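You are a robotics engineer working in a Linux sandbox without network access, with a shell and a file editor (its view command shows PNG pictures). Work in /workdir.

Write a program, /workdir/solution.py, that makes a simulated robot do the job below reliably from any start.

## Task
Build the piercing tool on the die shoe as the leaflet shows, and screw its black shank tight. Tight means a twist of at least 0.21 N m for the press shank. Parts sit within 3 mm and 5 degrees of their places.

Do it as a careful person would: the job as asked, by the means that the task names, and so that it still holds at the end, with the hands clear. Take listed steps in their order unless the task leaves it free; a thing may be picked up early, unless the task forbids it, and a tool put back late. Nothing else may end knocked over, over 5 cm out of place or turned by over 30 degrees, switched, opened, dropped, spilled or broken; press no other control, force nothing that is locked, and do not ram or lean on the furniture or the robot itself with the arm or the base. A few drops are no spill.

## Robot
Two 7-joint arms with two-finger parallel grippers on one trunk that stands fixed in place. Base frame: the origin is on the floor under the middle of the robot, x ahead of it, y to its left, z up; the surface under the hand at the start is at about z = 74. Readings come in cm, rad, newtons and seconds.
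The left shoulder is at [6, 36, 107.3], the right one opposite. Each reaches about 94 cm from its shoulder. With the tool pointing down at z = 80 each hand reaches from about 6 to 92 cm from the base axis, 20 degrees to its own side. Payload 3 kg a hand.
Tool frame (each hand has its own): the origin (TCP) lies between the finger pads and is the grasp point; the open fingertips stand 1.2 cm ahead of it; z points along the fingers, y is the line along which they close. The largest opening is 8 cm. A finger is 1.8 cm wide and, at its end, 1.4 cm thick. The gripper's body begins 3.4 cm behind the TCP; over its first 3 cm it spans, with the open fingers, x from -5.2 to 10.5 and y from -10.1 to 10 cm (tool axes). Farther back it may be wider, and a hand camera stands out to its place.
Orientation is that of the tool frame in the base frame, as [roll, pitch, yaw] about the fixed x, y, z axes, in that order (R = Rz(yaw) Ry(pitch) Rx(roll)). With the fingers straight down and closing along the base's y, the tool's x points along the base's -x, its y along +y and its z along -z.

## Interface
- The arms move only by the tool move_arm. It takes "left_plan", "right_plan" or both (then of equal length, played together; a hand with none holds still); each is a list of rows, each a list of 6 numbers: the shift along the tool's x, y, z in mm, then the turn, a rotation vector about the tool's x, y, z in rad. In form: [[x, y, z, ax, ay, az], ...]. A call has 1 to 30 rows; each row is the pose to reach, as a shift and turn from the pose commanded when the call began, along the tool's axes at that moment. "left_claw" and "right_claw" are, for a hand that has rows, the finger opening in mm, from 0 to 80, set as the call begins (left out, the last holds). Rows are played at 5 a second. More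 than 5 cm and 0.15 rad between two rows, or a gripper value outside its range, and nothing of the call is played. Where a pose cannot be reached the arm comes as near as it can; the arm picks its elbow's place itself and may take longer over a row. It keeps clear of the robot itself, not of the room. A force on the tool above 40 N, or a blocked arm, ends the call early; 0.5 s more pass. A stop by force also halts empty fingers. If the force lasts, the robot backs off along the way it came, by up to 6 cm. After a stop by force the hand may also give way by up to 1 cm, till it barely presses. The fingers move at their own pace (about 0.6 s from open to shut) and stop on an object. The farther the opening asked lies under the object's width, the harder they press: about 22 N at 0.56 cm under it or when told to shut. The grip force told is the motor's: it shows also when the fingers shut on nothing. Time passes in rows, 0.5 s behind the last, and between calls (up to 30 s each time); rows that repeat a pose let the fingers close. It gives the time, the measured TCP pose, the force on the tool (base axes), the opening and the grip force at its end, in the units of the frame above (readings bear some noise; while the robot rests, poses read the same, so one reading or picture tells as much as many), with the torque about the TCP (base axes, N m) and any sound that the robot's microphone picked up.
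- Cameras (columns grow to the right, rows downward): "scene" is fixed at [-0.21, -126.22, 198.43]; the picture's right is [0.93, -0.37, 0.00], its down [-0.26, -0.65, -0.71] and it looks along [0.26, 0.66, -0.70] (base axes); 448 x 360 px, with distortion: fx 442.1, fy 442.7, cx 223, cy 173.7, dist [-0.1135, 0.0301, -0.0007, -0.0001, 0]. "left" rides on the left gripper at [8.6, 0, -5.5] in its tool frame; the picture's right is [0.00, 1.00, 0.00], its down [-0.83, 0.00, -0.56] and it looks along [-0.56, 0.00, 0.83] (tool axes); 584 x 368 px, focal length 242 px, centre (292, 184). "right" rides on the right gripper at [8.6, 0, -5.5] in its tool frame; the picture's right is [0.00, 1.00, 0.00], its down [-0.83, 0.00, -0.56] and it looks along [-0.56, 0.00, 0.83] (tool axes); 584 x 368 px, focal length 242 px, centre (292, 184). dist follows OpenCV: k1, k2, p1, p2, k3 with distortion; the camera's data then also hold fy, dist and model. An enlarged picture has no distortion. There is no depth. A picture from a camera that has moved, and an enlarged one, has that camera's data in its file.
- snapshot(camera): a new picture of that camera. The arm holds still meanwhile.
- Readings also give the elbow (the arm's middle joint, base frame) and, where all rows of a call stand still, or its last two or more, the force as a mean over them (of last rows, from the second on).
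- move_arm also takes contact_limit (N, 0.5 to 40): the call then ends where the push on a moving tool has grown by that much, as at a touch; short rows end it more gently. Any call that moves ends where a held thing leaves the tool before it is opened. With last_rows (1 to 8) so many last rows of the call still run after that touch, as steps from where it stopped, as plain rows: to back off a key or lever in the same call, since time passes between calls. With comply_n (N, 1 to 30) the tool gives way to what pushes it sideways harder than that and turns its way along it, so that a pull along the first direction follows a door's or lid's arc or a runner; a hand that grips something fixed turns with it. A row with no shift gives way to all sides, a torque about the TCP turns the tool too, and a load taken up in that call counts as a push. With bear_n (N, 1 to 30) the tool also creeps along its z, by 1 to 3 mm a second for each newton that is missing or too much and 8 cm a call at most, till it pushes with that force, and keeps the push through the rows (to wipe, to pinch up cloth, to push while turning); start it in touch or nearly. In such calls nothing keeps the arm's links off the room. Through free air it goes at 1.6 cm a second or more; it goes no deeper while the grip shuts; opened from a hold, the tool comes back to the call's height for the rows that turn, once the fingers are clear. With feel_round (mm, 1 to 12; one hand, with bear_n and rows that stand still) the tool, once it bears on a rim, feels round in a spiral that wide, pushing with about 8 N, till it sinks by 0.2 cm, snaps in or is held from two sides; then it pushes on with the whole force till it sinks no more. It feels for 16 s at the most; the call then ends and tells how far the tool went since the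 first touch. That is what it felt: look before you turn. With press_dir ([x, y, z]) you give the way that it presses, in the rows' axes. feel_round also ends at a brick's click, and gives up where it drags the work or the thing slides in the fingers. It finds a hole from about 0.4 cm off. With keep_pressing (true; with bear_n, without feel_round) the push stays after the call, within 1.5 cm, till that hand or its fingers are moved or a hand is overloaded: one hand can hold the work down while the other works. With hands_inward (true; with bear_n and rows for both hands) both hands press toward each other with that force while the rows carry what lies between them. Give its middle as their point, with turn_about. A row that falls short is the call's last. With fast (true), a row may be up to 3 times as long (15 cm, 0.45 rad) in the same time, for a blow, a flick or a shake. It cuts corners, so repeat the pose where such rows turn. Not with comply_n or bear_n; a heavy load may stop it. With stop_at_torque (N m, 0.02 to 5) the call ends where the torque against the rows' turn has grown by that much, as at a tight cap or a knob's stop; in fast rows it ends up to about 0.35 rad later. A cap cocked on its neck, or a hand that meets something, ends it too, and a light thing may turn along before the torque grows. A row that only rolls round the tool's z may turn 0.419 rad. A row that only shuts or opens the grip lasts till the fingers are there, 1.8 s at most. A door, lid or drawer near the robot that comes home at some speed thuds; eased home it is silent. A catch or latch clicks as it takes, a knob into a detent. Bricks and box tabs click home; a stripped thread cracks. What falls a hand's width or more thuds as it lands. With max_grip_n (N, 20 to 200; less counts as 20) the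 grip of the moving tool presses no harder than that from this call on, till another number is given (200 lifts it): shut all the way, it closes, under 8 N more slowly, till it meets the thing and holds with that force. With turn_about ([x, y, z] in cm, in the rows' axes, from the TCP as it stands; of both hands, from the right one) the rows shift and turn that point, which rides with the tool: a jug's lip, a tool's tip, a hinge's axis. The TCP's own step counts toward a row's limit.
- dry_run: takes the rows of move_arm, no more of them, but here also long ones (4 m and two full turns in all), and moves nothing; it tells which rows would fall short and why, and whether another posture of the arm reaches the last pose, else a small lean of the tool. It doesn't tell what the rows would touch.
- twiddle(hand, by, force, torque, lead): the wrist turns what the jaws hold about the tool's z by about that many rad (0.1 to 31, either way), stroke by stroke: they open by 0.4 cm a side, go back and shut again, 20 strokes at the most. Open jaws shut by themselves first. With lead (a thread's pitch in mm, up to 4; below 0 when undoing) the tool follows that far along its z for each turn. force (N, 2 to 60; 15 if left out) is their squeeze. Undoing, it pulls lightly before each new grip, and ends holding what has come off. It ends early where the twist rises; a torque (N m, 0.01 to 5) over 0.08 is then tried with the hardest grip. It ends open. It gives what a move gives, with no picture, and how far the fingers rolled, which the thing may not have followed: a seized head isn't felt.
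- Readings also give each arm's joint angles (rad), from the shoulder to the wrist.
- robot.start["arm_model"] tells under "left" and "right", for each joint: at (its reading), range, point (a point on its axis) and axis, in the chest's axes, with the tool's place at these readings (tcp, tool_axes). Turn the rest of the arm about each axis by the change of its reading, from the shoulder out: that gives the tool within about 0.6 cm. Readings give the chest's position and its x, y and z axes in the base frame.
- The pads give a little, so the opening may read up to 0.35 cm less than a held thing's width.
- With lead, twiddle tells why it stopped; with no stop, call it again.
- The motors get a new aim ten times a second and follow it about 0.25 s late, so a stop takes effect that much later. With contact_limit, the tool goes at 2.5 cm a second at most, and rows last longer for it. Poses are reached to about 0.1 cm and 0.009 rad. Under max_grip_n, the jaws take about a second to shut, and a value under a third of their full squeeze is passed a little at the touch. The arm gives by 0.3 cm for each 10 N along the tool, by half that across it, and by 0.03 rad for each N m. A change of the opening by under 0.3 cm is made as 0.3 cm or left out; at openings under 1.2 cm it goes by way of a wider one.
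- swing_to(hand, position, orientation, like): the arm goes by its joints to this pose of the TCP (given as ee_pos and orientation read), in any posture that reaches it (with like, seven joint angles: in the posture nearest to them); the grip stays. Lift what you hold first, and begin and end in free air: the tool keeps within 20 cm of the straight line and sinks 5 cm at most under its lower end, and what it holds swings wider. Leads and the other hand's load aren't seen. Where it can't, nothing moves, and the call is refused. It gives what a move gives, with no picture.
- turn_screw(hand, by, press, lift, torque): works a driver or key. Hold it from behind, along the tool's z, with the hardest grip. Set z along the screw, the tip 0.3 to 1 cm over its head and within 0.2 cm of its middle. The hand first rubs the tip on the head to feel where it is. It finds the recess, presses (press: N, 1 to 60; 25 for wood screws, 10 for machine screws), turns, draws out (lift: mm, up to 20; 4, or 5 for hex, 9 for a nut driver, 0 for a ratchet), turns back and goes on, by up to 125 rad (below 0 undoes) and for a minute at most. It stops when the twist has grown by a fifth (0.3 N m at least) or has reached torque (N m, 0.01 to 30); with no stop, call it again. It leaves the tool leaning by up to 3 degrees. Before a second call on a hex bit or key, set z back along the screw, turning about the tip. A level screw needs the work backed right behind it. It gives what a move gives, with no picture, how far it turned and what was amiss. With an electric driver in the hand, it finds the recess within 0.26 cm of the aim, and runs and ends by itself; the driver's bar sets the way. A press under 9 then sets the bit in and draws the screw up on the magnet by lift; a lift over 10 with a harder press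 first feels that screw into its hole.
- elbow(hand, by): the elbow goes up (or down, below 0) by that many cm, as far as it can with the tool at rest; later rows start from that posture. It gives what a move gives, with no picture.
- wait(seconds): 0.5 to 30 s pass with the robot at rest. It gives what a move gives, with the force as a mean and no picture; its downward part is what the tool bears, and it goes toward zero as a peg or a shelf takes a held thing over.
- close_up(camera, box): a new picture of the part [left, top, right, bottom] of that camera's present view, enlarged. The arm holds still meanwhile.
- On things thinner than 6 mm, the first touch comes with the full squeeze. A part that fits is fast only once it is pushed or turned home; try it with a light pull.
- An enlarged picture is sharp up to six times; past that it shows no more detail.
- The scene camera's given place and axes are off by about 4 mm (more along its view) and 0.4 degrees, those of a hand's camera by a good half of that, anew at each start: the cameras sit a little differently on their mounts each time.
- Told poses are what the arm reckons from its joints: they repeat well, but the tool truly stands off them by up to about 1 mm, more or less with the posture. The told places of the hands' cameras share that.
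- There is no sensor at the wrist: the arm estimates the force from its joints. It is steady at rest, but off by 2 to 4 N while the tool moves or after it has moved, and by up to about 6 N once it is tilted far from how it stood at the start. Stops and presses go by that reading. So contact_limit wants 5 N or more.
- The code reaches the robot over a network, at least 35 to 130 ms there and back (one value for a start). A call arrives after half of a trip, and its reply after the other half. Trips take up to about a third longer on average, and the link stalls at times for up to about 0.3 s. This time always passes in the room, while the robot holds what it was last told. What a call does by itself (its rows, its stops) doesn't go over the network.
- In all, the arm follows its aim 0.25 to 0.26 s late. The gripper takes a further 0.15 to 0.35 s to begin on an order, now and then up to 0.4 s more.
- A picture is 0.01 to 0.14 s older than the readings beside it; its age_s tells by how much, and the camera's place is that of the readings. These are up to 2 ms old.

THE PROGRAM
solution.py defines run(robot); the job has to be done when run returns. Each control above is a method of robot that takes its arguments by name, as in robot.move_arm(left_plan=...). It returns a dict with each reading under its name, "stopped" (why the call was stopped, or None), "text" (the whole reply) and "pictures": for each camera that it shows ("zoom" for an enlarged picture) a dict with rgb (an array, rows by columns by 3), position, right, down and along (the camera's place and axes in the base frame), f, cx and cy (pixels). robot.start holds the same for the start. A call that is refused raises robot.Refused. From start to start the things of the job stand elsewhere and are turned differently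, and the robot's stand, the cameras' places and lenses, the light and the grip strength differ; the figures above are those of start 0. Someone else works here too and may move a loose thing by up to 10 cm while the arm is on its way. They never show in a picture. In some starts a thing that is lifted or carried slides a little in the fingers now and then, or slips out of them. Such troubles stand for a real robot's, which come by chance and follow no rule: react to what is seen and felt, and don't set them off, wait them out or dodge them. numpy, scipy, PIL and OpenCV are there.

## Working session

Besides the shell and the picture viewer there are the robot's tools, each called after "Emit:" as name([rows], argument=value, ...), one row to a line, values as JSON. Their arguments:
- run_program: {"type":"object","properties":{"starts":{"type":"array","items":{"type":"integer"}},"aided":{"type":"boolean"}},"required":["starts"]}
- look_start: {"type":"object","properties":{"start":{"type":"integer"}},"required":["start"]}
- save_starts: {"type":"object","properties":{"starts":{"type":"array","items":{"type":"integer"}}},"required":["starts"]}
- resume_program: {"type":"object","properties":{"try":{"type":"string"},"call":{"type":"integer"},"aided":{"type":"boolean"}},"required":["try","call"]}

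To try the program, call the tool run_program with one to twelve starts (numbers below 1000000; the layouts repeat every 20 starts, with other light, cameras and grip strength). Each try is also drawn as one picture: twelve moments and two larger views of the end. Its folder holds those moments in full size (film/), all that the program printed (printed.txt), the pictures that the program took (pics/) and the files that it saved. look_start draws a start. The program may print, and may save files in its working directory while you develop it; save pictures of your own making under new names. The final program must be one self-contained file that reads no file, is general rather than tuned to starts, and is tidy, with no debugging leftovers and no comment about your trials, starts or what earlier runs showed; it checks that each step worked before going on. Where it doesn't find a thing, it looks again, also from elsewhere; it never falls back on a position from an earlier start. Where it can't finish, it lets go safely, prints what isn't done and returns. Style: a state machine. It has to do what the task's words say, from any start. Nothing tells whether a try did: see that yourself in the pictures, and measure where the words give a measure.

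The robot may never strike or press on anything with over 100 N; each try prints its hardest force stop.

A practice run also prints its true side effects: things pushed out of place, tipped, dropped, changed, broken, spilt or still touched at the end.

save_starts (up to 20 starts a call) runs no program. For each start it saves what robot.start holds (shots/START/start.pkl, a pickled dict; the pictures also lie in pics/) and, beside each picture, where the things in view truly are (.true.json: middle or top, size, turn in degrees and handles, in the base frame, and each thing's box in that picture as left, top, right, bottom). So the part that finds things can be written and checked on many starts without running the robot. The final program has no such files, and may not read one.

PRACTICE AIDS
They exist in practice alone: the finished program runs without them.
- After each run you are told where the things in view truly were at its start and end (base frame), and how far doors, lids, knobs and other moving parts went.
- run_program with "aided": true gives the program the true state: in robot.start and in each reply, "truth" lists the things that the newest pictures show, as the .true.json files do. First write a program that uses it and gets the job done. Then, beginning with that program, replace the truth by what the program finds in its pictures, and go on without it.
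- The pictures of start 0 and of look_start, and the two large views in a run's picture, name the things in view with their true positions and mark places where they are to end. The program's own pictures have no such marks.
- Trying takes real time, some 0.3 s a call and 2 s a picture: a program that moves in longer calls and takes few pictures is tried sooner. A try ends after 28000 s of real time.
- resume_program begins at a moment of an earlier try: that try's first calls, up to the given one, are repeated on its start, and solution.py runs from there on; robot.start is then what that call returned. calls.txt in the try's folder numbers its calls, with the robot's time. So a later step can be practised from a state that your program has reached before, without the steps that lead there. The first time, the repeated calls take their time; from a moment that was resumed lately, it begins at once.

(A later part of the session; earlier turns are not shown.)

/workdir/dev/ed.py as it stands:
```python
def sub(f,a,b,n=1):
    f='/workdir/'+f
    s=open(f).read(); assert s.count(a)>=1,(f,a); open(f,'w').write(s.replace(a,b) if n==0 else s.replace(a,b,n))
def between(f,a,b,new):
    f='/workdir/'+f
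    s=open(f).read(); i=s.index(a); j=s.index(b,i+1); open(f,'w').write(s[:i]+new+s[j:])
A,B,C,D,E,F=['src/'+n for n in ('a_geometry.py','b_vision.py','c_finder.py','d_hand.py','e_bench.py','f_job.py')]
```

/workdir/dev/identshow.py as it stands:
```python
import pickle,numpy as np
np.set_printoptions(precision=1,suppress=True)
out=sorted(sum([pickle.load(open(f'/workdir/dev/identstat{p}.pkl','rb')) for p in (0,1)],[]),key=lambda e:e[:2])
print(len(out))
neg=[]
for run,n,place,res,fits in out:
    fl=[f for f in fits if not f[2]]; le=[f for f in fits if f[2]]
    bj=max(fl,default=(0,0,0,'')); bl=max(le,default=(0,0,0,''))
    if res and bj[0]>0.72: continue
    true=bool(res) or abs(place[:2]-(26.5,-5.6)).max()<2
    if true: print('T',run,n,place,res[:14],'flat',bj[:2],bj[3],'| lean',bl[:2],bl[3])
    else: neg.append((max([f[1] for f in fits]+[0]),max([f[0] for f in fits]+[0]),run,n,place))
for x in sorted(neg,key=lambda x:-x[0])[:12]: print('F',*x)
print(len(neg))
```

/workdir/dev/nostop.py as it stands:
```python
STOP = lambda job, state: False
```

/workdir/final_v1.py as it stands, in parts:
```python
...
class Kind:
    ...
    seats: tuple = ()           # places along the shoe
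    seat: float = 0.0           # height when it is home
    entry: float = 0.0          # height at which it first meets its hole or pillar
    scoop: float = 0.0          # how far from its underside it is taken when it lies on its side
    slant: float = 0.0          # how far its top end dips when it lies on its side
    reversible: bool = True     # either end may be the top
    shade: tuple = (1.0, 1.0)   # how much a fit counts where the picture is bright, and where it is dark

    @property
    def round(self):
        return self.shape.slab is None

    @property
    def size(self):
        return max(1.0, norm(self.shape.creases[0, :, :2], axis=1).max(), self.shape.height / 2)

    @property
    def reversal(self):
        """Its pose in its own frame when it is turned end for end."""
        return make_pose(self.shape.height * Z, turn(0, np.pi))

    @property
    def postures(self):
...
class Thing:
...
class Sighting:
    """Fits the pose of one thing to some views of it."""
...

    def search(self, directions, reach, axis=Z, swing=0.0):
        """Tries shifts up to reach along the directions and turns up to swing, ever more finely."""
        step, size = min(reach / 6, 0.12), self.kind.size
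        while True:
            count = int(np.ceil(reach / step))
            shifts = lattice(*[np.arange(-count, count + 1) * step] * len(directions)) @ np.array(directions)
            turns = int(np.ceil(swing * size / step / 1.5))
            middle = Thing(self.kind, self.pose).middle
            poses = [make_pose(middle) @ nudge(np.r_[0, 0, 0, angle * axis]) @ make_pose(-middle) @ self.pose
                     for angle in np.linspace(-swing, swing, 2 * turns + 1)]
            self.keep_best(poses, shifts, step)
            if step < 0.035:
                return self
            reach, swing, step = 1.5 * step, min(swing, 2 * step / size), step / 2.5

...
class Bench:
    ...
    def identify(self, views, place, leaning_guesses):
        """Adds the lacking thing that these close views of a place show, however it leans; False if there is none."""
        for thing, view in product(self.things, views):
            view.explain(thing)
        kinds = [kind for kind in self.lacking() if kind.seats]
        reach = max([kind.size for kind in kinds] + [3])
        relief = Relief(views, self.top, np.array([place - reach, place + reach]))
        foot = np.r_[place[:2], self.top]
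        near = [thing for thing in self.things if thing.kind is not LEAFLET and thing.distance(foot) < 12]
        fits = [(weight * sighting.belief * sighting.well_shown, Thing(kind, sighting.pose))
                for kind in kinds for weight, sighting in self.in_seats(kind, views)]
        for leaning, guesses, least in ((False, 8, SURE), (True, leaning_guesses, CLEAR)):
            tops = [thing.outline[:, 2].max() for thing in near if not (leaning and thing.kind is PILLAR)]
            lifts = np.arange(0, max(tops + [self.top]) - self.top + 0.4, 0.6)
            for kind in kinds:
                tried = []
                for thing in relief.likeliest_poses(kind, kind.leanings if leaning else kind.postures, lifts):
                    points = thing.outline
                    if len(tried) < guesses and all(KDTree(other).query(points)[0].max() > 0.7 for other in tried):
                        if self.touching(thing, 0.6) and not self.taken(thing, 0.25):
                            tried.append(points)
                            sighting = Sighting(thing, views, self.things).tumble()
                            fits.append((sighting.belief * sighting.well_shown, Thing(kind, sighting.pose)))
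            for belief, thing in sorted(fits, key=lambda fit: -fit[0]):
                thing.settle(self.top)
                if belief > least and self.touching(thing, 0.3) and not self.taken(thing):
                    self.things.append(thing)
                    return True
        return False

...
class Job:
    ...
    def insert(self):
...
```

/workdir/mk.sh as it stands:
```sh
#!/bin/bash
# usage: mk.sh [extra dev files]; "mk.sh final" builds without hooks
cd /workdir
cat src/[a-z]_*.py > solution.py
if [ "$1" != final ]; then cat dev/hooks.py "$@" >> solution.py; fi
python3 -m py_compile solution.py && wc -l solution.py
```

```bash
cd /workdir && python3 dev/identshow.py | grep -vE "^T 047|^T 048_start11[0-6]"; ls /tmp/bash_jobs.1000/4b111d5b0088
```

```text
163
T 048_start117 68 [33.8 -8.4 75.4] press shank [3 flat (0.57, 0.59) shankL[33.8,-8.4,75.5]t94 | lean (0.58, 0.59) shankL[33.8,-8.4,75.5]t94
T 048_start118 69 [ 54.8 -20.8  75.3] press shank [  flat (0.72, 0.73) shankL[54.9,-20.8,75.4]t94 | lean (0.71, 0.75) shankL[54.9,-20.8,75.4]t94
T 048_start119 68 [60.6  9.1 75.4] press shank [6 flat (0.67, 0.73) shankL[60.6,9.1,75.5]t94 | lean (0.66, 0.73) shankL[60.6,9.1,75.5]t94
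T 049_start120 346 [52.2 27.  77.2] piercing punch flat (0.68, 0.76) punch[52.2,27.1,77.2]t0 | lean (0.81, 0.82) punch[52.2,27.1,77.2]t0
T 049_start122 60 [58.2  5.  77.2] piercing punch flat (0.71, 0.75) punch[58.3,5.1,77.2]t0 | lean (0.76, 0.78) punch[58.2,5.0,77.2]t0
T 049_start122 372 [52.3  1.  87.7] piercing punch flat (0.37, 0.38) punchL[53.9,1.0,76.7]t64 | lean (0.55, 0.54) punchL[53.5,1.0,76.3]t53
T 049_start122 421 [40.2 17.8 74.7] piercing punch flat (0.57, 0.58) punchL[40.3,17.8,74.7]t86 | lean (0.57, 0.58) punchL[40.3,17.8,74.8]t86
T 049_start123 69 [47.8 10.6 77.1] piercing punch flat (0.71, 0.74) punch[47.7,10.5,77.2]t0 | lean (0.7, 0.73) punch[47.7,10.5,77.2]t0
T 049_start124 453 [30.6 26.1 75.3] press shank [3 flat (0.72, 0.73) shankL[30.6,26.1,75.3]t94 | lean (0.72, 0.73) shankL[30.6,26.1,75.3]t94
T 049_start125 76 [ 42.1 -12.7  75.4] press shank [  flat (0.67, 0.69) shankL[42.1,-12.7,75.4]t94 | lean (0.68, 0.68) shankL[42.1,-12.7,75.4]t94
T 049_start127 60 [ 40.2 -13.6  75.4] press shank [  flat (0.69, 0.74) shankL[40.1,-13.6,75.4]t94 | lean (0.68, 0.73) shankL[40.1,-13.6,75.4]t94
T 049_start128 68 [ 72.8 -27.9  75.4] press shank [  flat (0.72, 0.73) shankL[72.8,-27.9,75.5]t94 | lean (0.72, 0.74) shankL[72.8,-27.9,75.4]t94
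T 049_start129 74 [ 53.9 -28.4  75.5] press shank [  flat (0.68, 0.69) shankL[54.0,-28.5,75.5]t94 | lean (0.7, 0.72) shankL[54.0,-28.5,75.5]t94
T 054_start144 68 [26.5 -5.6 75.4]  flat (0.45, 0.68) shankL[26.6,-5.7,75.4]t94 | lean (0.47, 0.72) shankL[26.5,-5.7,75.4]t94
T 054_start144 136 [26.4 -5.7 75.4]  flat (0.42, 0.68) shankL[26.6,-5.7,75.5]t94 | lean (0.47, 0.69) shankL[26.6,-5.7,75.5]t94
T 054_start144 213 [26.4 -5.6 75.4]  flat (0.39, 0.69) shankL[26.6,-5.7,75.4]t94 | lean (0.43, 0.72) shankL[26.6,-5.7,75.4]t94
T 054_start144 265 [26.5 -5.6 75.4]  flat (0.43, 0.68) shankL[26.6,-5.7,75.4]t94 | lean (0.49, 0.46) shank[27.8,-6.0,76.0]t0
T 054_start144 325 [26.4 -5.6 75.4]  flat (0.45, 0.72) shankL[26.6,-5.7,75.5]t94 | lean (0.46, 0.71) shankL[26.6,-5.7,75.5]t94
T 054_start144 377 [26.4 -5.6 75.4] press shank [2 flat (0.48, 0.72) shankL[26.6,-5.7,75.4]t94 | lean (0.48, 0.73) shankL[26.6,-5.7,75.4]t94
T 054_start144 748 [ 56.5 -11.4  75.4] press shank [  flat (0.63, 0.77) shankL[56.6,-11.4,75.4]t94 | lean (0.65, 0.73) shankL[56.6,-11.4,75.4]t94
F 0.69 0.5 047_start104 76 [47.8 19.3 80.7]
F 0.56 0.6 047_start104 692 [ 63.  -26.5  74.8]
F 0.51 0.5 047_start104 158 [ 56.8 -24.7  74.7]
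F 0.49 0.4 047_start104 700 [48.4  9.3 75.7]
F 0.49 0.51 047_start104 732 [ 56.9 -24.2  74.8]
F 0.43 0.31 054_start144 180 [ 17.5 -46.7  75.4]
F 0.42 0.57 047_start104 684 [ 65.4 -25.5  74.8]
F 0.36 0.37 047_start104 640 [ 48.7 -14.7  77.7]
F 0.34 0.36 047_start104 656 [ 64.4 -44.3  74.8]
F 0.33 0.33 047_start104 150 [49.5 33.5 74.7]
F 0.33 0.32 047_start104 624 [ 76.7 -54.9  77.5]
F 0.32 0.21 047_start104 295 [68.5 47.7 74.7]
58
pid
stderr
stdout
waiter
```

```bash
cd /workdir && kill -- -$(cat /tmp/bash_jobs.1000/4b111d5b0088/pid) 2>/dev/null; python3 - <<'E'
import sys; sys.path.insert(0,'dev')
from ed import *
sub(B,'''    def search(self, directions, reach, axis=Z, swing=0.0):''','''    @property
    def lenient_belief(self):
        """The belief if each view may be off by a little of its own, as the arm's told poses are."""
        singles = [Sighting(Thing(self.kind, self.pose), [view], self.others) for view, _ in self.shown]
        return max(self.belief, np.mean([single.search([X, Y], 0.2).belief for single in singles]))

    def search(self, directions, reach, axis=Z, swing=0.0):''')
sub(E,'''                            fits.append((sighting.belief * sighting.well_shown, Thing(kind, sighting.pose)))
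''','''                            if sighting.well_shown:
                                fits.append((sighting.lenient_belief, Thing(kind, sighting.pose)))
''')
E
./mk.sh dev/nostop.py; diff <(cat src/[a-z]_*.py) final_v1.py
```

```text
2023 solution.py
259,261c259,260
< SHANK = Kind("press shank",
<              Shape(bodies=[(0, [(0, 1.34), (0.05, 1.39), (1.76, 1.39), (1.8, 1.25), (3.85, 1.25), (4.0, 1.1)])],
<                    holes=[(0, [(0, 0.65), (0.15, 0.5), (2.5, 0.5)])]),
---
> SHANK = Kind("press shank", Shape(bodies=[(0, [(0, 1.4), (1.7, 1.4), (1.701, 1.245), (3.85, 1.245), (4.0, 1.1)])],
>                                   holes=[(0, [(0, 0.65), (0.15, 0.5), (2.5, 0.5)])]),
545,550d543
<     @property
<     def lenient_belief(self):
<         """The belief if each view may be off by a little of its own, as the arm's told poses are."""
<         singles = [Sighting(Thing(self.kind, self.pose), [view], self.others) for view, _ in self.shown]
<         return max(self.belief, np.mean([single.search([X, Y], 0.2).belief for single in singles]))
< 
1130,1131c1123
<                             if sighting.well_shown:
<                                 fits.append((sighting.lenient_belief, Thing(kind, sighting.pose)))
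---
>                             fits.append((sighting.belief * sighting.well_shown, Thing(kind, sighting.pose)))
```

Emit:
run_program(starts=[144,104,164,184])

```text
start 144: the program ran to its end; ended at 813 s after 446 calls; force stops 1, the hardest at 40 N; side effects: none; picture: runs/055_start144/film.png
truly, at the start (base frame, cm): guide pillar middle [50.0, 23.7, 80.8], turned -113.0 degrees; die button middle [60.3, 0.7, 75.2], turned -113.0 degrees; bronze pillar collar middle [52.9, 32.9, 74.8], turned 11.0 degrees; red rubber spring middle [26.9, 9.8, 75.5], turned -114.0 degrees; piercing punch middle [28.2, 22.6, 77.1], turned -156.0 degrees; guide pillar middle [48.1, 19.3, 80.8], turned -113.0 degrees; die button middle [58.2, 33.7, 75.2], turned -119.0 degrees; bronze pillar collar middle [58.6, 7.3, 74.8], turned 36.0 degrees; red rubber spring middle [34.9, 33.2, 75.5], turned 21.0 degrees; piercing punch middle [43.9, 30.8, 77.1], turned -19.0 degrees; yellow stripper plate middle [43.0, -29.2, 74.5], turned -82.0 degrees; punch plate middle [54.9, -18.5, 76.6], turned -106.0 degrees; blue top plate middle [60.4, -33.7, 74.6], turned 180.0 degrees; press shank middle [26.5, -5.5, 75.4], turned -27.0 degrees; leaflet middle [75.1, 0.2, 87.3], turned -92.0 degrees; pillar block middle [47.1, 17.1, 75.7], turned -113.0 degrees
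truly, at the end (base frame, cm): guide pillar middle [41.9, -12.0, 80.8], turned -62.0 degrees; die button middle [42.0, -2.2, 76.8], turned -119.0 degrees; bronze pillar collar middle [42.0, -12.0, 77.6], turned 132.0 degrees; red rubber spring middle [42.0, 2.1, 80.9], turned 135.0 degrees; guide pillar middle [42.0, 2.0, 80.8], turned -30.0 degrees; die button middle [42.0, -7.9, 76.8], turned -151.0 degrees; bronze pillar collar middle [42.0, 2.0, 77.6], turned 67.0 degrees; red rubber spring middle [41.9, -12.0, 80.9], turned -106.0 degrees; piercing punch middle [42.0, -7.8, 81.7], turned -36.0 degrees; yellow stripper plate middle [42.0, -5.0, 78.9], turned -90.0 degrees; punch plate middle [42.0, -5.0, 85.0], turned -91.0 degrees; blue top plate middle [42.0, -5.0, 85.5], turned -91.0 degrees; press shank middle [42.0, -5.0, 88.1], turned -111.0 degrees

start 104: the program ran to its end; ended at 851 s after 449 calls; force stops 0; side effects: none; picture: runs/055_start104/film.png
truly, at the start (base frame, cm): guide pillar middle [50.0, 23.7, 80.8], turned -113.0 degrees; die button middle [60.3, 0.7, 75.2], turned -113.0 degrees; bronze pillar collar middle [52.9, 32.9, 74.8], turned 11.0 degrees; red rubber spring middle [26.9, 9.8, 75.5], turned -114.0 degrees; piercing punch middle [28.2, 22.6, 77.1], turned -156.0 degrees; guide pillar middle [48.1, 19.3, 80.8], turned -113.0 degrees; die button middle [58.2, 33.7, 75.2], turned -119.0 degrees; bronze pillar collar middle [58.6, 7.3, 74.8], turned 36.0 degrees; red rubber spring middle [34.9, 33.2, 75.5], turned 21.0 degrees; piercing punch middle [43.9, 30.8, 77.1], turned -19.0 degrees; yellow stripper plate middle [43.0, -29.2, 74.5], turned -82.0 degrees; punch plate middle [54.9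, -18.5, 76.6], turned -106.0 degrees; blue top plate middle [60.4, -33.7, 74.6], turned 180.0 degrees; press shank middle [26.5, -5.5, 75.4], turned -27.0 degrees; die shoe middle [42.0, -5.0, 75.4], turned -90.0 degrees; pillar block middle [47.1, 17.1, 75.7], turned -113.0 degrees
truly, at the end (base frame, cm): guide pillar middle [41.9, -12.0, 80.8], turned -61.0 degrees; die button middle [42.0, -2.3, 76.8], turned -119.0 degrees; bronze pillar collar middle [42.0, -12.0, 77.6], turned 128.0 degrees; red rubber spring middle [42.0, 2.1, 80.9], turned 137.0 degrees; guide pillar middle [42.1, 2.0, 80.8], turned -31.0 degrees; die button middle [42.1, -7.8, 76.8], turned -151.0 degrees; bronze pillar collar middle [42.0, 2.0, 77.6], turned 69.0 degrees; red rubber spring middle [41.9, -12.0, 80.9], turned -106.0 degrees; piercing punch middle [41.9, -7.8, 81.7], turned -36.0 degrees; yellow stripper plate middle [42.0, -5.0, 78.9], turned -90.0 degrees; punch plate middle [41.9, -5.0, 85.0], turned -91.0 degrees; blue top plate middle [42.0, -5.0, 85.5], turned -91.0 degrees; press shank middle [41.9, -5.0, 88.1], turned -128.0 degrees

start 164: the program ran to its end; ended at 798 s after 435 calls; force stops 1, the hardest at 40 N; side effects: none; picture: runs/055_start164/film.png
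truly, at the start (base frame, cm): guide pillar middle [50.0, 23.7, 80.8], turned -113.0 degrees; die button middle [60.3, 0.7, 75.2], turned -113.0 degrees; bronze pillar collar middle [52.9, 32.9, 74.8], turned 11.0 degrees; red rubber spring middle [26.9, 9.8, 75.5], turned -114.0 degrees; piercing punch middle [28.2, 22.6, 77.1], turned -156.0 degrees; guide pillar middle [48.1, 19.3, 80.8], turned -113.0 degrees; die button middle [58.2, 33.7, 75.2], turned -119.0 degrees; bronze pillar collar middle [58.6, 7.3, 74.8], turned 36.0 degrees; red rubber spring middle [34.9, 33.2, 75.5], turned 21.0 degrees; piercing punch middle [43.9, 30.8, 77.1], turned -19.0 degrees; yellow stripper plate middle [43.0, -29.2, 74.5], turned -82.0 degrees; punch plate middle [54.9, -18.5, 76.6], turned -106.0 degrees; blue top plate middle [60.4, -33.7, 74.6], turned 180.0 degrees; press shank middle [26.5, -5.5, 75.4], turned -27.0 degrees; die shoe middle [42.0, -5.0, 75.4], turned -90.0 degrees; pillar block middle [47.1, 17.1, 75.7], turned -113.0 degrees
truly, at the end (base frame, cm): guide pillar middle [41.9, -12.1, 80.8], turned -61.0 degrees; die button middle [42.0, -2.2, 76.8], turned -127.0 degrees; bronze pillar collar middle [42.0, -12.0, 77.6], turned 131.0 degrees; guide pillar middle [42.1, 1.9, 80.8], turned -30.0 degrees; die button middle [42.0, -7.9, 76.8], turned -150.0 degrees; bronze pillar collar middle [42.0, 2.0, 77.6], turned 65.0 degrees; red rubber spring middle [41.9, -12.1, 80.9], turned -105.0 degrees; piercing punch middle [41.9, -7.9, 81.7], turned -21.0 degrees; yellow stripper plate middle [42.0, -5.0, 78.9], turned -91.0 degrees; punch plate middle [42.0, -5.1, 85.0], turned -92.0 degrees; blue top plate middle [42.0, -5.1, 85.5], turned -92.0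 degrees; press shank middle [42.0, -5.1, 88.1], turned -109.0 degrees

start 184: the program ran to its end; ended at 756 s after 416 calls; force stops 0; side effects: none; picture: runs/055_start184/film.png
truly, at the start (base frame, cm): guide pillar middle [50.0, 23.7, 80.8], turned -113.0 degrees; die button middle [60.3, 0.7, 75.2], turned -113.0 degrees; bronze pillar collar middle [52.9, 32.9, 74.8], turned 11.0 degrees; red rubber spring middle [26.9, 9.8, 75.5], turned -114.0 degrees; piercing punch middle [28.2, 22.6, 77.1], turned -156.0 degrees; guide pillar middle [48.1, 19.3, 80.8], turned -113.0 degrees; die button middle [58.2, 33.7, 75.2], turned -119.0 degrees; bronze pillar collar middle [58.6, 7.3, 74.8], turned 36.0 degrees; red rubber spring middle [34.9, 33.2, 75.5], turned 21.0 degrees; piercing punch middle [43.9, 30.8, 77.1], turned -19.0 degrees; yellow stripper plate middle [43.0, -29.2, 74.5], turned -82.0 degrees; punch plate middle [54.9, -18.5, 76.6], turned -106.0 degrees; blue top plate middle [60.4, -33.7, 74.6], turned 180.0 degrees; press shank middle [26.5, -5.5, 75.4], turned -27.0 degrees; die shoe middle [42.0, -5.0, 75.4], turned -90.0 degrees; leaflet middle [75.1, 0.2, 87.3], turned -92.0 degrees
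truly, at the end (base frame, cm): guide pillar middle [41.9, -12.0, 80.8], turned -61.0 degrees; die button middle [42.0, -2.2, 76.8], turned -134.0 degrees; bronze pillar collar middle [42.0, -12.0, 77.6], turned 131.0 degrees; red rubber spring middle [42.1, 2.0, 80.9], turned 140.0 degrees; guide pillar middle [42.1, 2.0, 80.8], turned -29.0 degrees; die button middle [42.0, -7.9, 76.8], turned -151.0 degrees; bronze pillar collar middle [42.0, 2.0, 77.6], turned 67.0 degrees; yellow stripper plate middle [42.0, -5.0, 78.9], turned -91.0 degrees; punch plate middle [42.0, -5.0, 85.0], turned -91.0 degrees; blue top plate middle [42.1, -5.0, 85.5], turned -91.0 degrees; press shank middle [42.0, -5.0, 88.1], turned -113.0 degrees
```

```bash
cd /workdir && for s in 144 104 164 184; do f=runs/055_start$s/log.txt; echo "== $s searches $(grep -c 'STATE search' $f)"; cat runs/055_start$s/printed.txt; grep -E "SETBACK|IDENT|SEE measure press|twiddle|force on the tool|40 N" $f | sed -e 's/ T\[[^]]*\]//' -e 's/  */ /g' -e "s/{'hand.*lead': 1.5}//" | cut -c1-270 | awk '!/stops so far/ || /twiddle/' | head -24; done; ./mk.sh final; grep -c "dev hooks" solution.py
```

```text
== 144 searches 0
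 IDENT [43.9 30.7 77.1] piercing punch [43.9 30.8 77.1] axis [ 0. -0. 1.]
 IDENT [26.4 -5.6 75.4] press shank [26.6 -5.7 75.4] axis [ 0.89 -0.45 -0.07]
 #137 233s l p[42.02 -7.87 79.22] a[-0.79 0. -0.06] F[1.1 0.5 1.5] o0.0 g0.2 el130 stopped in row 3 (left hand): the force on the tool passed its limit at 40 N (the readings are from after the stop); the commanded pose is now the measured one
SETBACK the punch plate is not where it was
 IDENT [ 57.4 -13.6 76.6] punch plate [ 57.4 -13.6 76.7] axis [0. 0. 1.]
 SEE measure press shank sc 0.60 n [230] at [24.65 -4.62 75.53] d [-0.12 0.21 -0.01] r [0.01 0.01 1.17]
 SEE measure press shank sc 0.82 n [223] at [24.69 -4.66 75.53] d [ 0.04 -0.03 -0. ] r [ 0.03 0.06 -0.04]
 SEE measure press shank sc 0.69 n [230] at [33.08 29.36 75.51] d [-0.23 0.06 -0.03] r [ 0.02 -0.01 0.88]
 SEE measure press shank sc 0.66 n [221] at [33.04 29.42 75.5 ] d [-0.04 0.07 -0.01] r [ 0. -0. -0.23]
 SEE measure press shank sc 0.86 n [226] at [ 53.4 -26.38 74.01] d [-0.15 0.16 -0.01] r [0.02 0.03 0. ]
 SEE measure press shank sc 0.87 n [223] at [ 53.43 -26.35 73.98] d [ 0.03 0.04 -0.03] r [-0.01 -0.01 -0. ]
 #439 745s twiddle r  p[41.97 -5.02 89.52] a[-1.03 -1.6 0.86] F[ 0. 1.4 -2. ] o3.9 g0.0 el138 fingers rolled: 16.755 strokes: 6
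 #440 793s twiddle r  p[41.89 -5.01 89.35] a[ 0.67 -0. -0.26] F[ 1.1 0.9 -0.8] o3.86 g0.2 el138 fingers rolled: 8.412 strokes: 5 stopped: the twist at the wrist rose to the torque asked for
 #441 806s twiddle r  p[41.91 -5.01 89.38] a[ 0.56 0. -0.16] F[ 0.4 -0.4 0.1] o3.88 g0.2 el138 fingers rolled: 0.035 strokes: 2 stopped: the twist at the wrist rose to the torque asked for
== 104 searches 0
 IDENT [58.5 7.5 74.7] bronze collar [58.4 7.5 74.8] axis [ 0. -0. 1.]
 IDENT [ 54.8 -18.4 76.5] punch plate [ 54.8 -18.5 76.6] axis [0. 0. 1.]
 IDENT [27.9 22.9 77. ] piercing punch [28.1 22.9 77.2] axis [0. 0. 1.]
 IDENT [43.7 31. 77. ] piercing punch [43.7 30.9 77.1] axis [ 0. -0. 1.]
 IDENT [26.3 -5.4 75.3] press shank [26.4 -5.5 75.4] axis [ 0.89 -0.45 -0.07]
 SEE measure press shank sc 0.67 n [230] at [24.69 -4.67 75.5 ] d [ 0.08 -0.07 -0.01] r [0.01 0.02 0.08]
 SEE measure press shank sc 0.77 n [223] at [24.68 -4.69 75.49] d [-0.01 -0.01 -0.01] r [0.02 0.05 0.05]
 SEE measure press shank sc 0.73 n [231] at [33.32 29.09 75.49] d [ 0.17 -0.06 -0.01] r [ 0.03 -0.01 -0.42]
 SEE measure press shank sc 0.53 n [222] at [33.32 29.04 75.49] d [-0. -0.05 -0.01] r [ 0.01 -0. -0.12]
 SEE measure press shank sc 0.87 n [226] at [ 53.32 -26.76 73.99] d [-0.07 -0.07 0. ] r [ 0.05 0.06 -0. ]
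 SEE measure press shank sc 0.89 n [226] at [ 53.34 -26.8 73.96] d [ 0.02 -0.04 -0.03] r [ 0.02 0. -0. ]
 #442 782s twiddle r  p[41.91 -5. 89.69] a[-1.04 -1.1 -0.56] F[1.3 0.1 0.9] o3.96 g0.0 el138 fingers rolled: 16.755 strokes: 6
 #443 831s twiddle r  p[41.92 -4.98 89.39] a[ 0.25 0.8 -0.16] F[ 0.7 0. -0.3] o3.85 g0.0 el138 fingers rolled: 8.535 strokes: 5 stopped: the twist at the wrist rose to the torque asked for
 #444 844s twiddle r  p[41.93 -5. 89.39] a[-0.1 0.9 -0.04] F[ 0.9 0.1 -1.7] o3.85 g0.1 el138 fingers rolled: 0.297 strokes: 2 stopped: the twist at the wrist rose to the torque asked for
== 164 searches 0
 IDENT [26.4 -5.5 75.3] press shank [26.4 -5.5 75.3] axis [ 0.89 -0.45 -0.07]
 SEE measure press shank sc 0.66 n [231] at [24.68 -4.64 75.44] d [ 0.03 -0.01 -0. ] r [0.01 0.02 0.14]
 SEE measure press shank sc 0.82 n [223] at [24.69 -4.67 75.46] d [ 0.01 -0.03 0.02] r [0.02 0.04 0. ]
 SEE measure press shank sc 0.66 n [230] at [32.95 29.27 75.42] d [-0.24 0.15 -0.03] r [ 0.01 -0.01 1.13]
 SEE measure press shank sc 0.48 n [223] at [32.96 29.31 75.45] d [0. 0.04 0.03] r [-0.04 0.02 -0.25]
 SEE measure press shank sc 0.87 n [224] at [ 53.42 -26.71 73.92] d [-0.01 0.01 -0. ] r [0.04 0.03 0. ]
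 SEE measure press shank sc 0.88 n [223] at [ 53.44 -26.7 73.92] d [ 0.02 0. -0. ] r [0.01 0.01 0. ]
 #427 698s twiddle r  p[41.97 -4.95 89.91] a[ 1.39 -1.1 0.56] F[-1.7 -2.4 3.1] o2.48 g5.2 el138 stopped: the force on the tool passed its limit at 40 N (the readings are from after the stop); the commanded pose is now the measured one fingers rolled: 8.029 strokes: 4
 #428 774s twiddle r  p[41.94 -5.05 89.66] a[-0.16 0.7 0.56] F[ 0.7 -1.2 -0.7] o3.84 g0.1 el138 fingers rolled: 17.75 strokes: 8 stopped: the twist at the wrist rose to the torque asked for
 #429 789s twiddle r  p[41.93 -5.03 89.66] a[-0.95 0.4 0.16] F[1.5 0.8 0.1] o3.84 g0.0 el138 fingers rolled: 0.733 strokes: 2 stopped: the twist at the wrist rose to the torque asked for
== 184 searches 0
 IDENT [26.4 -5.5 75.4] press shank [26.4 -5.5 75.4] axis [ 0.89 -0.44 -0.07]
 SEE measure press shank sc 0.66 n [230] at [24.71 -4.66 75.51] d [ 0.09 -0.03 -0. ] r [-0. -0. -0.71]
 SEE measure press shank sc 0.74 n [223] at [24.7 -4.67 75.52] d [-0.01 -0.01 0.01] r [0.01 0.01 0.07]
 SEE measure press shank sc 0.71 n [229] at [32.84 29.15 75.49] d [-0.33 0.05 -0.03] r [ 0.01 -0. 1.06]
 SEE measure press shank sc 0.67 n [222] at [32.88 29.2 75.5 ] d [0.04 0.05 0.02] r [-0.02 0.01 -0.36]
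 SEE measure press shank sc 0.87 n [224] at [ 53.47 -26.72 73.99] d [0.07 0.02 0. ] r [ 0.03 0.08 -0. ]
 SEE measure press shank sc 0.88 n [224] at [ 53.43 -26.72 73.98] d [-0.05 -0. -0.01] r [0.03 0.04 0. ]
 #409 690s twiddle r  p[41.93 -4.95 89.61] a[-1.06 -0.5 0.86] F[0. 0.3 1.4] o3.85 g0.1 el138 fingers rolled: 16.755 strokes: 6
 #410 737s twiddle r  p[41.99 -4.95 89.37] a[ 0.6 -1.4 0.06] F[-0.5 0.1 1. ] o3.85 g0.2 el138 fingers rolled: 8.412 strokes: 5 stopped: the twist at the wrist rose to the torque asked for
 #411 750s twiddle r  p[42.01 -5.01 89.39] a[ 0.49 -1.5 0.16] F[-0.4 0.6 -0.7] o3.89 g0.1 el138 fingers rolled: 0.017 strokes: 2 stopped: the twist at the wrist rose to the torque asked for
1881 solution.py
0
```

Emit:
run_program(starts=[200,201,202,203,204,205,206,207,208,209])

```text
start 200: the program ran to its end; ended at 878 s after 432 calls; force stops 0; side effects: none; picture: runs/056_start200/film.png
truly, at the start (base frame, cm): guide pillar middle [45.6, 15.7, 80.8], turned -124.0 degrees; die button middle [23.7, 17.6, 75.2], turned 143.0 degrees; bronze pillar collar middle [25.9, -16.8, 74.8], turned 118.0 degrees; red rubber spring middle [55.8, 16.8, 75.5], turned 99.0 degrees; piercing punch middle [31.0, -6.5, 77.1], turned -14.0 degrees; guide pillar middle [42.9, 11.7, 80.8], turned -124.0 degrees; die button middle [60.0, 2.1, 75.2], turned -27.0 degrees; bronze pillar collar middle [37.4, 29.7, 74.8], turned -125.0 degrees; red rubber spring middle [26.9, 7.6, 75.5], turned -51.0 degrees; piercing punch middle [52.1, 27.1, 77.1], turned 173.0 degrees; yellow stripper plate middle [56.0, -10.5, 74.5], turned 107.0 degrees; punch plate middle [35.8, -40.0, 76.6], turned -71.0 degrees; blue top plate middle [54.7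, -43.8, 74.6], turned 174.0 degrees; press shank middle [31.4, -18.2, 75.4], turned -101.0 degrees; die shoe middle [42.0, -15.0, 75.4], turned -90.0 degrees; leaflet middle [75.9, -7.1, 87.3], turned -87.0 degrees
truly, at the end (base frame, cm): guide pillar middle [41.9, -21.9, 80.8], turned 134.0 degrees; red rubber spring middle [42.0, -7.9, 80.9], turned 141.0 degrees; guide pillar middle [42.0, -7.9, 80.8], turned 151.0 degrees; die button middle [42.0, -17.8, 76.8], turned -12.0 degrees; bronze pillar collar middle [42.0, -22.0, 77.6], turned -80.0 degrees; red rubber spring middle [42.0, -22.0, 80.9], turned -157.0 degrees; piercing punch middle [41.9, -17.6, 81.7], turned 158.0 degrees; yellow stripper plate middle [42.0, -14.9, 78.9], turned 90.0 degrees; punch plate middle [41.9, -14.9, 85.0], turned -90.0 degrees; blue top plate middle [41.9, -14.8, 85.5], turned -90.0 degrees; press shank middle [41.9, -14.9, 88.1], turned 144.0 degrees

start 201: the program ran to its end; ended at 836 s after 423 calls; force stops 0; side effects: none; picture: runs/056_start201/film.png
truly, at the start (base frame, cm): guide pillar middle [59.1, 38.6, 80.8], turned -95.0 degrees; die button middle [38.6, 9.1, 75.2], turned 3.0 degrees; bronze pillar collar middle [42.6, 22.7, 74.8], turned -50.0 degrees; red rubber spring middle [67.9, 29.7, 75.5], turned -161.0 degrees; piercing punch middle [42.2, 33.9, 77.1], turned -88.0 degrees; guide pillar middle [58.6, 33.8, 80.8], turned -95.0 degrees; die button middle [34.1, 11.6, 75.2], turned 19.0 degrees; bronze pillar collar middle [32.3, 21.4, 74.8], turned -89.0 degrees; red rubber spring middle [34.5, 30.4, 75.5], turned 134.0 degrees; piercing punch middle [40.5, 44.7, 77.1], turned 66.0 degrees; yellow stripper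 plate middle [33.9, -14.7, 74.5], turned 70.0 degrees; punch plate middle [44.0, -23.0, 76.6], turned -94.0 degrees; blue top plate middle [58.6, -30.9, 74.6], turned -148.0 degrees; press shank middle [57.1, -10.1, 75.4], turned -59.0 degrees; die shoe middle [47.0, 5.0, 75.4], turned -90.0 degrees; pillar block middle [58.4, 31.4, 75.7], turned -95.0 degrees
truly, at the end (base frame, cm): guide pillar middle [46.9, -2.1, 80.8], turned -60.0 degrees; bronze pillar collar middle [47.0, 12.0, 77.6], turned 25.0 degrees; red rubber spring middle [47.1, 11.9, 80.9], turned -148.0 degrees; guide pillar middle [47.1, 11.9, 80.8], turned -30.0 degrees; red rubber spring middle [46.9, -2.1, 80.9], turned 56.0 degrees; yellow stripper plate middle [47.0, 4.9, 78.9], turned 89.0 degrees; punch plate middle [47.0, 4.9, 85.0], turned -92.0 degrees; blue top plate middle [47.0, 4.9, 85.5], turned -92.0 degrees; press shank middle [47.0, 4.9, 88.1], turned -63.0 degrees

start 202: the program ran to its end; ended at 768 s after 422 calls; force stops 0; side effects: none; picture: runs/056_start202/film.png
truly, at the start (base frame, cm): guide pillar middle [61.1, 32.0, 80.8], turned -88.0 degrees; die button middle [34.2, 28.4, 75.2], turned 28.0 degrees; bronze pillar collar middle [36.1, 5.0, 74.8], turned -49.0 degrees; red rubber spring middle [49.1, 19.4, 75.5], turned -140.0 degrees; piercing punch middle [58.3, 5.0, 77.1], turned -117.0 degrees; guide pillar middle [61.2, 27.2, 80.8], turned -88.0 degrees; die button middle [47.4, 33.9, 75.2], turned -85.0 degrees; bronze pillar collar middle [54.3, 34.6, 74.8], turned -83.0 degrees; red rubber spring middle [46.2, 27.8, 75.5], turned -129.0 degrees; piercing punch middle [40.0, 20.8, 77.1], turned -164.0 degrees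; yellow stripper plate middle [34.1, -26.1, 74.5], turned 104.0 degrees; punch plate middle [44.6, -22.0, 76.6], turned -77.0 degrees; blue top plate middle [52.5, -25.0, 74.6], turned -90.0 degrees; press shank middle [60.5, -30.5, 75.4], turned 58.0 degrees; leaflet middle [76.9, 2.6, 87.3], turned -91.0 degrees; die shoe middle [47.0, 0.0, 75.4], turned -90.0 degrees
truly, at the end (base frame, cm): guide pillar middle [46.9, -7.0, 80.8], turned -46.0 degrees; die button middle [47.0, 2.7, 76.8], turned -61.0 degrees; bronze pillar collar middle [47.0, -7.0, 77.6], turned -6.0 degrees; red rubber spring middle [47.1, 7.0, 80.9], turned -80.0 degrees; piercing punch middle [46.9, -2.8, 81.7], turned -44.0 degrees; guide pillar middle [47.1, 7.0, 80.8], turned -29.0 degrees; die button middle [47.0, -2.8, 76.8], turned -70.0 degrees; bronze pillar collar middle [47.0, 7.0, 77.6], turned -65.0 degrees; red rubber spring middle [46.9, -7.0, 80.9], turned -67.0 degrees; piercing punch middle [47.1, 2.8, 81.7], turned -165.0 degrees; yellow stripper plate middle [47.0, 0.0, 78.9], turned 90.0 degrees; punch plate middle [47.0, 0.0, 85.0], turned -91.0 degrees; blue top plate middle [47.0, 0.0, 85.5], turned -92.0 degrees; press shank middle [47.0, 0.0, 88.1], turned 55.0 degrees

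start 203: the program ran to its end; ended at 819 s after 438 calls; force stops 0; side effects: none; picture: runs/056_start203/film.png
truly, at the start (base frame, cm): guide pillar middle [56.7, 32.6, 80.8], turned -100.0 degrees; die button middle [28.2, -12.0, 75.2], turned -94.0 degrees; bronze pillar collar middle [54.1, 1.8, 74.8], turned 149.0 degrees; red rubber spring middle [31.5, 6.2, 75.5], turned -45.0 degrees; piercing punch middle [47.7, 10.6, 77.1], turned 60.0 degrees; guide pillar middle [55.9, 27.9, 80.8], turned -100.0 degrees; die button middle [30.4, -1.9, 75.2], turned 127.0 degrees; bronze pillar collar middle [36.6, 25.6, 74.8], turned -15.0 degrees; red rubber spring middle [30.2, 13.4, 75.5], turned 94.0 degrees; piercing punch middle [39.6, 12.5, 77.1], turned 115.0 degrees; yellow stripper plate middle [29.5, -26.8, 74.5], turned -90.0 degrees; punch plate middle [45.2, -41.8, 76.6], turned 122.0 degrees; blue top plate middle [57.4, -23.3, 74.6], turned 11.0 degrees; press shank middle [42.8, -21.3, 75.4], turned 80.0 degrees; die shoe middle [42.0, -5.0, 75.4], turned -90.0 degrees; pillar block middle [55.5, 25.5, 75.7], turned -100.0 degrees
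truly, at the end (base frame, cm): guide pillar middle [41.9, -12.0, 80.8], turned -45.0 degrees; bronze pillar collar middle [42.0, 2.0, 77.6], turned -179.0 degrees; piercing punch middle [42.0, -2.2, 81.7], turned 44.0 degrees; guide pillar middle [42.1, 2.0, 80.8], turned -30.0 degrees; bronze pillar collar middle [42.0, -12.0, 77.6], turned 45.0 degrees; red rubber spring middle [42.1, 2.0, 80.9], turned -27.0 degrees; piercing punch middle [41.9, -7.8, 81.7], turned 54.0 degrees; yellow stripper plate middle [42.0, -5.0, 78.9], turned -91.0 degrees; punch plate middle [42.0, -5.0, 85.0], turned 89.0 degrees; blue top plate middle [41.9, -5.0, 85.5], turned 89.0 degrees; press shank middle [42.0, -5.0, 88.1], turned 153.0 degrees

start 204: the program ran to its end; ended at 757 s after 422 calls; force stops 0; side effects: none; picture: runs/056_start204/film.png
truly, at the start (base frame, cm): guide pillar middle [50.0, 23.7, 80.8], turned -113.0 degrees; die button middle [60.3, 0.7, 75.2], turned -113.0 degrees; bronze pillar collar middle [52.9, 32.9, 74.8], turned 11.0 degrees; red rubber spring middle [26.9, 9.8, 75.5], turned -114.0 degrees; piercing punch middle [28.2, 22.6, 77.1], turned -156.0 degrees; guide pillar middle [48.1, 19.3, 80.8], turned -113.0 degrees; die button middle [58.2, 33.7, 75.2], turned -119.0 degrees; bronze pillar collar middle [58.6, 7.3, 74.8], turned 36.0 degrees; red rubber spring middle [34.9, 33.2, 75.5], turned 21.0 degrees; piercing punch middle [43.9, 30.8, 77.1], turned -19.0 degrees; yellow stripper plate middle [43.0, -29.2, 74.5], turned -82.0 degrees; punch plate middle [54.9, -18.5, 76.6], turned -106.0 degrees; blue top plate middle [60.4, -33.7, 74.6], turned 180.0 degrees; press shank middle [26.5, -5.5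, 75.4], turned -27.0 degrees; pillar block middle [47.1, 17.1, 75.7], turned -113.0 degrees; die shoe middle [42.0, -5.0, 75.4], turned -90.0 degrees
truly, at the end (base frame, cm): guide pillar middle [41.9, -12.0, 80.8], turned -47.0 degrees; die button middle [42.1, -2.2, 76.8], turned -120.0 degrees; bronze pillar collar middle [42.0, -12.0, 77.6], turned 102.0 degrees; red rubber spring middle [42.1, 2.0, 80.9], turned 138.0 degrees; guide pillar middle [42.1, 2.0, 80.8], turned -30.0 degrees; die button middle [42.0, -7.9, 76.8], turned -149.0 degrees; bronze pillar collar middle [42.0, 2.0, 77.6], turned 52.0 degrees; red rubber spring middle [41.9, -12.0, 80.9], turned -102.0 degrees; piercing punch middle [41.9, -7.8, 81.7], turned -36.0 degrees; yellow stripper plate middle [42.0, -5.0, 78.9], turned -91.0 degrees; punch plate middle [42.0, -5.0, 85.0], turned -91.0 degrees; blue top plate middle [42.0, -5.0, 85.5], turned -91.0 degrees; press shank middle [42.0, -5.0, 88.1], turned -112.0 degrees

start 205: the program ran to its end; ended at 789 s after 421 calls; force stops 0; side effects: none; picture: runs/056_start205/film.png
truly, at the start (base frame, cm): guide pillar middle [62.8, 30.0, 80.8], turned -92.0 degrees; die button middle [60.5, 40.5, 75.2], turned 143.0 degrees; bronze pillar collar middle [77.1, 27.3, 74.8], turned 156.0 degrees; red rubber spring middle [44.2, 38.2, 75.5], turned 172.0 degrees; piercing punch middle [36.6, 22.0, 77.1], turned -61.0 degrees; guide pillar middle [62.6, 25.2, 80.8], turned -92.0 degrees; die button middle [43.2, -2.8, 75.2], turned -5.0 degrees; bronze pillar collar middle [53.9, 17.7, 74.8], turned -162.0 degrees; red rubber spring middle [53.1, 10.7, 75.5], turned 78.0 degrees; piercing punch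 middle [47.7, 13.1, 77.1], turned -164.0 degrees; yellow stripper plate middle [38.6, -28.9, 74.5], turned 74.0 degrees; punch plate middle [48.2, -29.8, 76.6], turned -98.0 degrees; blue top plate middle [63.0, -29.2, 74.6], turned 131.0 degrees; press shank middle [42.2, -12.8, 75.4], turned -143.0 degrees; pillar block middle [62.5, 22.8, 75.7], turned -92.0 degrees; die shoe middle [52.0, -5.0, 75.4], turned -90.0 degrees
truly, at the end (base frame, cm): guide pillar middle [51.9, -12.0, 80.8], turned -47.0 degrees; die button middle [52.0, -7.9, 76.8], turned 151.0 degrees; bronze pillar collar middle [52.0, 2.0, 77.6], turned 171.0 degrees; red rubber spring middle [52.1, 2.0, 80.9], turned -142.0 degrees; guide pillar middle [52.1, 2.0, 80.8], turned -30.0 degrees; bronze pillar collar middle [52.0, -12.0, 77.6], turned -13.0 degrees; red rubber spring middle [51.9, -12.0, 80.9], turned 136.0 degrees; piercing punch middle [51.9, -7.8, 81.7], turned -166.0 degrees; yellow stripper plate middle [52.0, -5.0, 78.9], turned 89.0 degrees; punch plate middle [52.0, -5.0, 85.0], turned -91.0 degrees; blue top plate middle [52.0, -5.0, 85.5], turned 88.0 degrees; press shank middle [52.0, -5.0, 88.1], turned -154.0 degrees

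start 206: the program ran to its end; ended at 844 s after 468 calls; force stops 0; side effects: none; picture: runs/056_start206/film.png
truly, at the start (base frame, cm): guide pillar middle [60.7, 31.0, 80.8], turned -78.0 degrees; die button middle [64.4, 8.4, 75.2], turned -51.0 degrees; bronze pillar collar middle [68.4, -13.5, 74.8], turned -115.0 degrees; red rubber spring middle [48.0, 28.0, 75.5], turned -19.0 degrees; piercing punch middle [71.1, 15.1, 77.1], turned 55.0 degrees; guide pillar middle [61.7, 26.3, 80.8], turned -78.0 degrees; die button middle [38.8, 14.3, 75.2], turned 150.0 degrees; bronze pillar collar middle [38.3, 29.1, 74.8], turned 81.0 degrees; red rubber spring middle [46.3, 33.9, 75.5], turned 37.0 degrees; piercing punch middle [42.8, 28.5, 77.1], turned -138.0 degrees; yellow stripper plate middle [37.5, -31.8, 74.5], turned -98.0 degrees; punch plate middle [45.0, -32.3, 76.6], turned -92.0 degrees; blue top plate middle [58.8, -38.4, 74.6], turned -170.0 degrees; press shank middle [69.2, 8.5, 75.4], turned -85.0 degrees; pillar block middle [62.2, 23.9, 75.7], turned -78.0 degrees; die shoe middle [52.0, -5.0, 75.4], turned -90.0 degrees
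truly, at the end (base frame, cm): guide pillar middle [52.1, 1.9, 80.8], turned -31.0 degrees; die button middle [52.0, -7.8, 76.8], turned -94.0 degrees; bronze pillar collar middle [52.0, 2.0, 77.6], turned -131.0 degrees; red rubber spring middle [52.1, 1.9, 80.9], turned 13.0 degrees; piercing punch middle [52.1, -2.3, 81.7], turned 41.0 degrees; guide pillar middle [51.9, -12.1, 80.8], turned -31.0 degrees; die button middle [52.0, -2.2, 76.8], turned -135.0 degrees; bronze pillar collar middle [52.0, -12.0, 77.6], turned -80.0 degrees; red rubber spring middle [51.9, -12.1, 80.9], turned 10.0 degrees; piercing punch middle [51.9, -7.9, 81.7], turned -155.0 degrees; yellow stripper plate middle [52.0, -5.1, 78.9], turned -91.0 degrees; punch plate middle [52.0, -5.1, 85.0], turned -91.0 degrees; blue top plate middle [52.0, -5.1, 85.5], turned -92.0 degrees; press shank middle [52.0, -5.1, 88.1], turned -60.0 degrees

start 207: the program ran to its end; ended at 899 s after 481 calls; force stops 0; side effects: none; picture: runs/056_start207/film.png
truly, at the start (base frame, cm): guide pillar middle [58.5, 39.4, 80.8], turned -89.0 degrees; die button middle [48.1, 34.8, 75.2], turned -95.0 degrees; bronze pillar collar middle [40.0, 19.4, 74.8], turned 174.0 degrees; red rubber spring middle [32.8, 28.6, 75.5], turned -130.0 degrees; piercing punch middle [52.1, 19.7, 77.1], turned 81.0 degrees; guide pillar middle [58.6, 34.7, 80.8], turned -89.0 degrees; die button middle [57.4, 50.2, 75.2], turned -2.0 degrees; bronze pillar collar middle [31.7, 15.0, 74.8], turned 75.0 degrees; red rubber spring middle [60.1, 13.8, 75.5], turned 114.0 degrees; piercing punch middle [34.9, 36.9, 77.1], turned -74.0 degrees; yellow stripper plate middle [34.0, 0.4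, 74.5], turned -92.0 degrees; punch plate middle [57.6, -20.1, 76.6], turned 89.0 degrees; blue top plate middle [39.2, -28.0, 74.6], turned 130.0 degrees; press shank middle [40.1, -13.6, 75.4], turned 90.0 degrees; die shoe middle [47.0, 5.0, 75.4], turned -90.0 degrees; pillar block middle [58.7, 32.3, 75.7], turned -89.0 degrees
truly, at the end (base frame, cm): guide pillar middle [46.9, -2.0, 80.8], turned -45.0 degrees; die button middle [47.0, 2.1, 76.8], turned -118.0 degrees; bronze pillar collar middle [47.0, 12.0, 77.6], turned -126.0 degrees; red rubber spring middle [46.9, -2.0, 80.9], turned 103.0 degrees; piercing punch middle [47.0, 7.8, 81.7], turned 94.0 degrees; guide pillar middle [47.1, 12.0, 80.8], turned -30.0 degrees; die button middle [47.0, 7.8, 76.8], turned 29.0 degrees; red rubber spring middle [47.1, 12.0, 80.9], turned 112.0 degrees; piercing punch middle [46.9, 2.2, 81.7], turned -120.0 degrees; yellow stripper plate middle [47.0, 5.0, 78.9], turned -91.0 degrees; punch plate middle [47.0, 5.0, 85.0], turned 88.0 degrees; blue top plate middle [47.0, 5.0, 85.5], turned 88.0 degrees; press shank middle [47.0, 5.0, 88.1], turned 56.0 degrees

start 208: the program ran to its end; ended at 868 s after 474 calls; force stops 0; side effects: none; picture: runs/056_start208/film.png
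truly, at the start (base frame, cm): guide pillar middle [68.5, 23.1, 80.8], turned -87.0 degrees; die button middle [44.0, -19.4, 75.2], turned -24.0 degrees; bronze pillar collar middle [72.0, -7.4, 74.8], turned -91.0 degrees; red rubber spring middle [68.9, 32.7, 75.5], turned -3.0 degrees; piercing punch middle [58.9, 12.2, 77.1], turned 39.0 degrees; guide pillar middle [68.8, 18.3, 80.8], turned -87.0 degrees; die button middle [49.6, 24.8, 75.2], turned -11.0 degrees; bronze pillar collar middle [43.8, -9.6, 74.8], turned -26.0 degrees; red rubber spring middle [69.7, 2.5, 75.5], turned -128.0 degrees; piercing punch middle [40.9, 6.7, 77.1], turned 176.0 degrees; yellow stripper plate middle [44.9, -35.4, 74.5], turned 90.0 degrees; punch plate middle [52.0, -39.5, 76.6], turned -98.0 degrees; blue top plate middle [63.5, -36.0, 74.6], turned -99.0 degrees; press shank middle [73.0, -27.9, 75.4], turned 132.0 degrees; pillar block middle [68.9, 15.9, 75.7], turned -87.0 degrees; die shoe middle [57.0, -10.0, 75.4], turned -90.0 degrees
truly, at the end (base frame, cm): guide pillar middle [57.1, -3.0, 80.8], turned -31.0 degrees; bronze pillar collar middle [57.0, -17.0, 77.6], turned -82.0 degrees; red rubber spring middle [57.1, -2.9, 80.9], turned 45.0 degrees; piercing punch middle [56.9, -12.7, 81.7], turned 7.0 degrees; guide pillar middle [56.9, -17.0, 80.8], turned -30.0 degrees; die button middle [57.0, -12.8, 76.8], turned 0.0 degrees; red rubber spring middle [56.9, -17.0, 80.9], turned 177.0 degrees; yellow stripper plate middle [57.0, -10.0, 78.9], turned 90.0 degrees; punch plate middle [57.0, -9.9, 85.0], turned -92.0 degrees; blue top plate middle [57.0, -9.9, 85.5], turned -92.0 degrees; press shank middle [57.0, -9.9, 88.1], turned 9.0 degrees

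start 209: the program ran to its end; ended at 906 s after 457 calls; force stops 0; side effects: none; picture: runs/056_start209/film.png
truly, at the start (base frame, cm): guide pillar middle [65.8, 27.2, 80.8], turned -81.0 degrees; die button middle [70.4, 1.1, 75.2], turned 80.0 degrees; bronze pillar collar middle [77.1, 4.7, 74.8], turned -131.0 degrees; red rubber spring middle [75.2, 17.7, 75.5], turned -164.0 degrees; piercing punch middle [80.4, 36.8, 77.1], turned 41.0 degrees; guide pillar middle [66.6, 22.5, 80.8], turned -81.0 degrees; die button middle [52.2, 5.2, 75.2], turned 80.0 degrees; bronze pillar collar middle [57.2, 17.3, 74.8], turned 177.0 degrees; red rubber spring middle [48.4, 18.3, 75.5], turned -94.0 degrees; piercing punch middle [49.5, 34.7, 77.1], turned 74.0 degrees; yellow stripper plate middle [51.0, -15.7, 74.5], turned 107.0 degrees; punch plate middle [55.8, -41.1, 76.6], turned 118.0 degrees; blue top plate middle [73.0, -31.8, 74.6], turned 126.0 degrees; press shank middle [54.0, -28.5, 75.4], turned -179.0 degrees; pillar block middle [67.0, 20.1, 75.7], turned -81.0 degrees; die shoe middle [62.0, -5.0, 75.4], turned -90.0 degrees
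truly, at the end (base frame, cm): guide pillar middle [62.1, 2.0, 80.8], turned -31.0 degrees; die button middle [62.0, -7.7, 76.8], turned 119.0 degrees; bronze pillar collar middle [62.0, -12.0, 77.6], turned -116.0 degrees; red rubber spring middle [61.9, -12.0, 80.9], turned -166.0 degrees; piercing punch middle [61.9, -7.8, 81.7], turned 9.0 degrees; guide pillar middle [61.9, -12.0, 80.8], turned -30.0 degrees; die button middle [61.9, -2.2, 76.8], turned -57.0 degrees; bronze pillar collar middle [62.0, 2.0, 77.6], turned 175.0 degrees; red rubber spring middle [62.1, 2.0, 80.9], turned -19.0 degrees; piercing punch middle [62.1, -2.2, 81.7], turned 57.0 degrees; yellow stripper plate middle [62.0, -5.0, 78.9], turned 89.0 degrees; punch plate middle [62.0, -5.0, 85.0], turned 89.0 degrees; blue top plate middle [62.0, -5.0, 85.5], turned 88.0 degrees; press shank middle [62.0, -5.0, 88.1], turned -59.0 degrees
```

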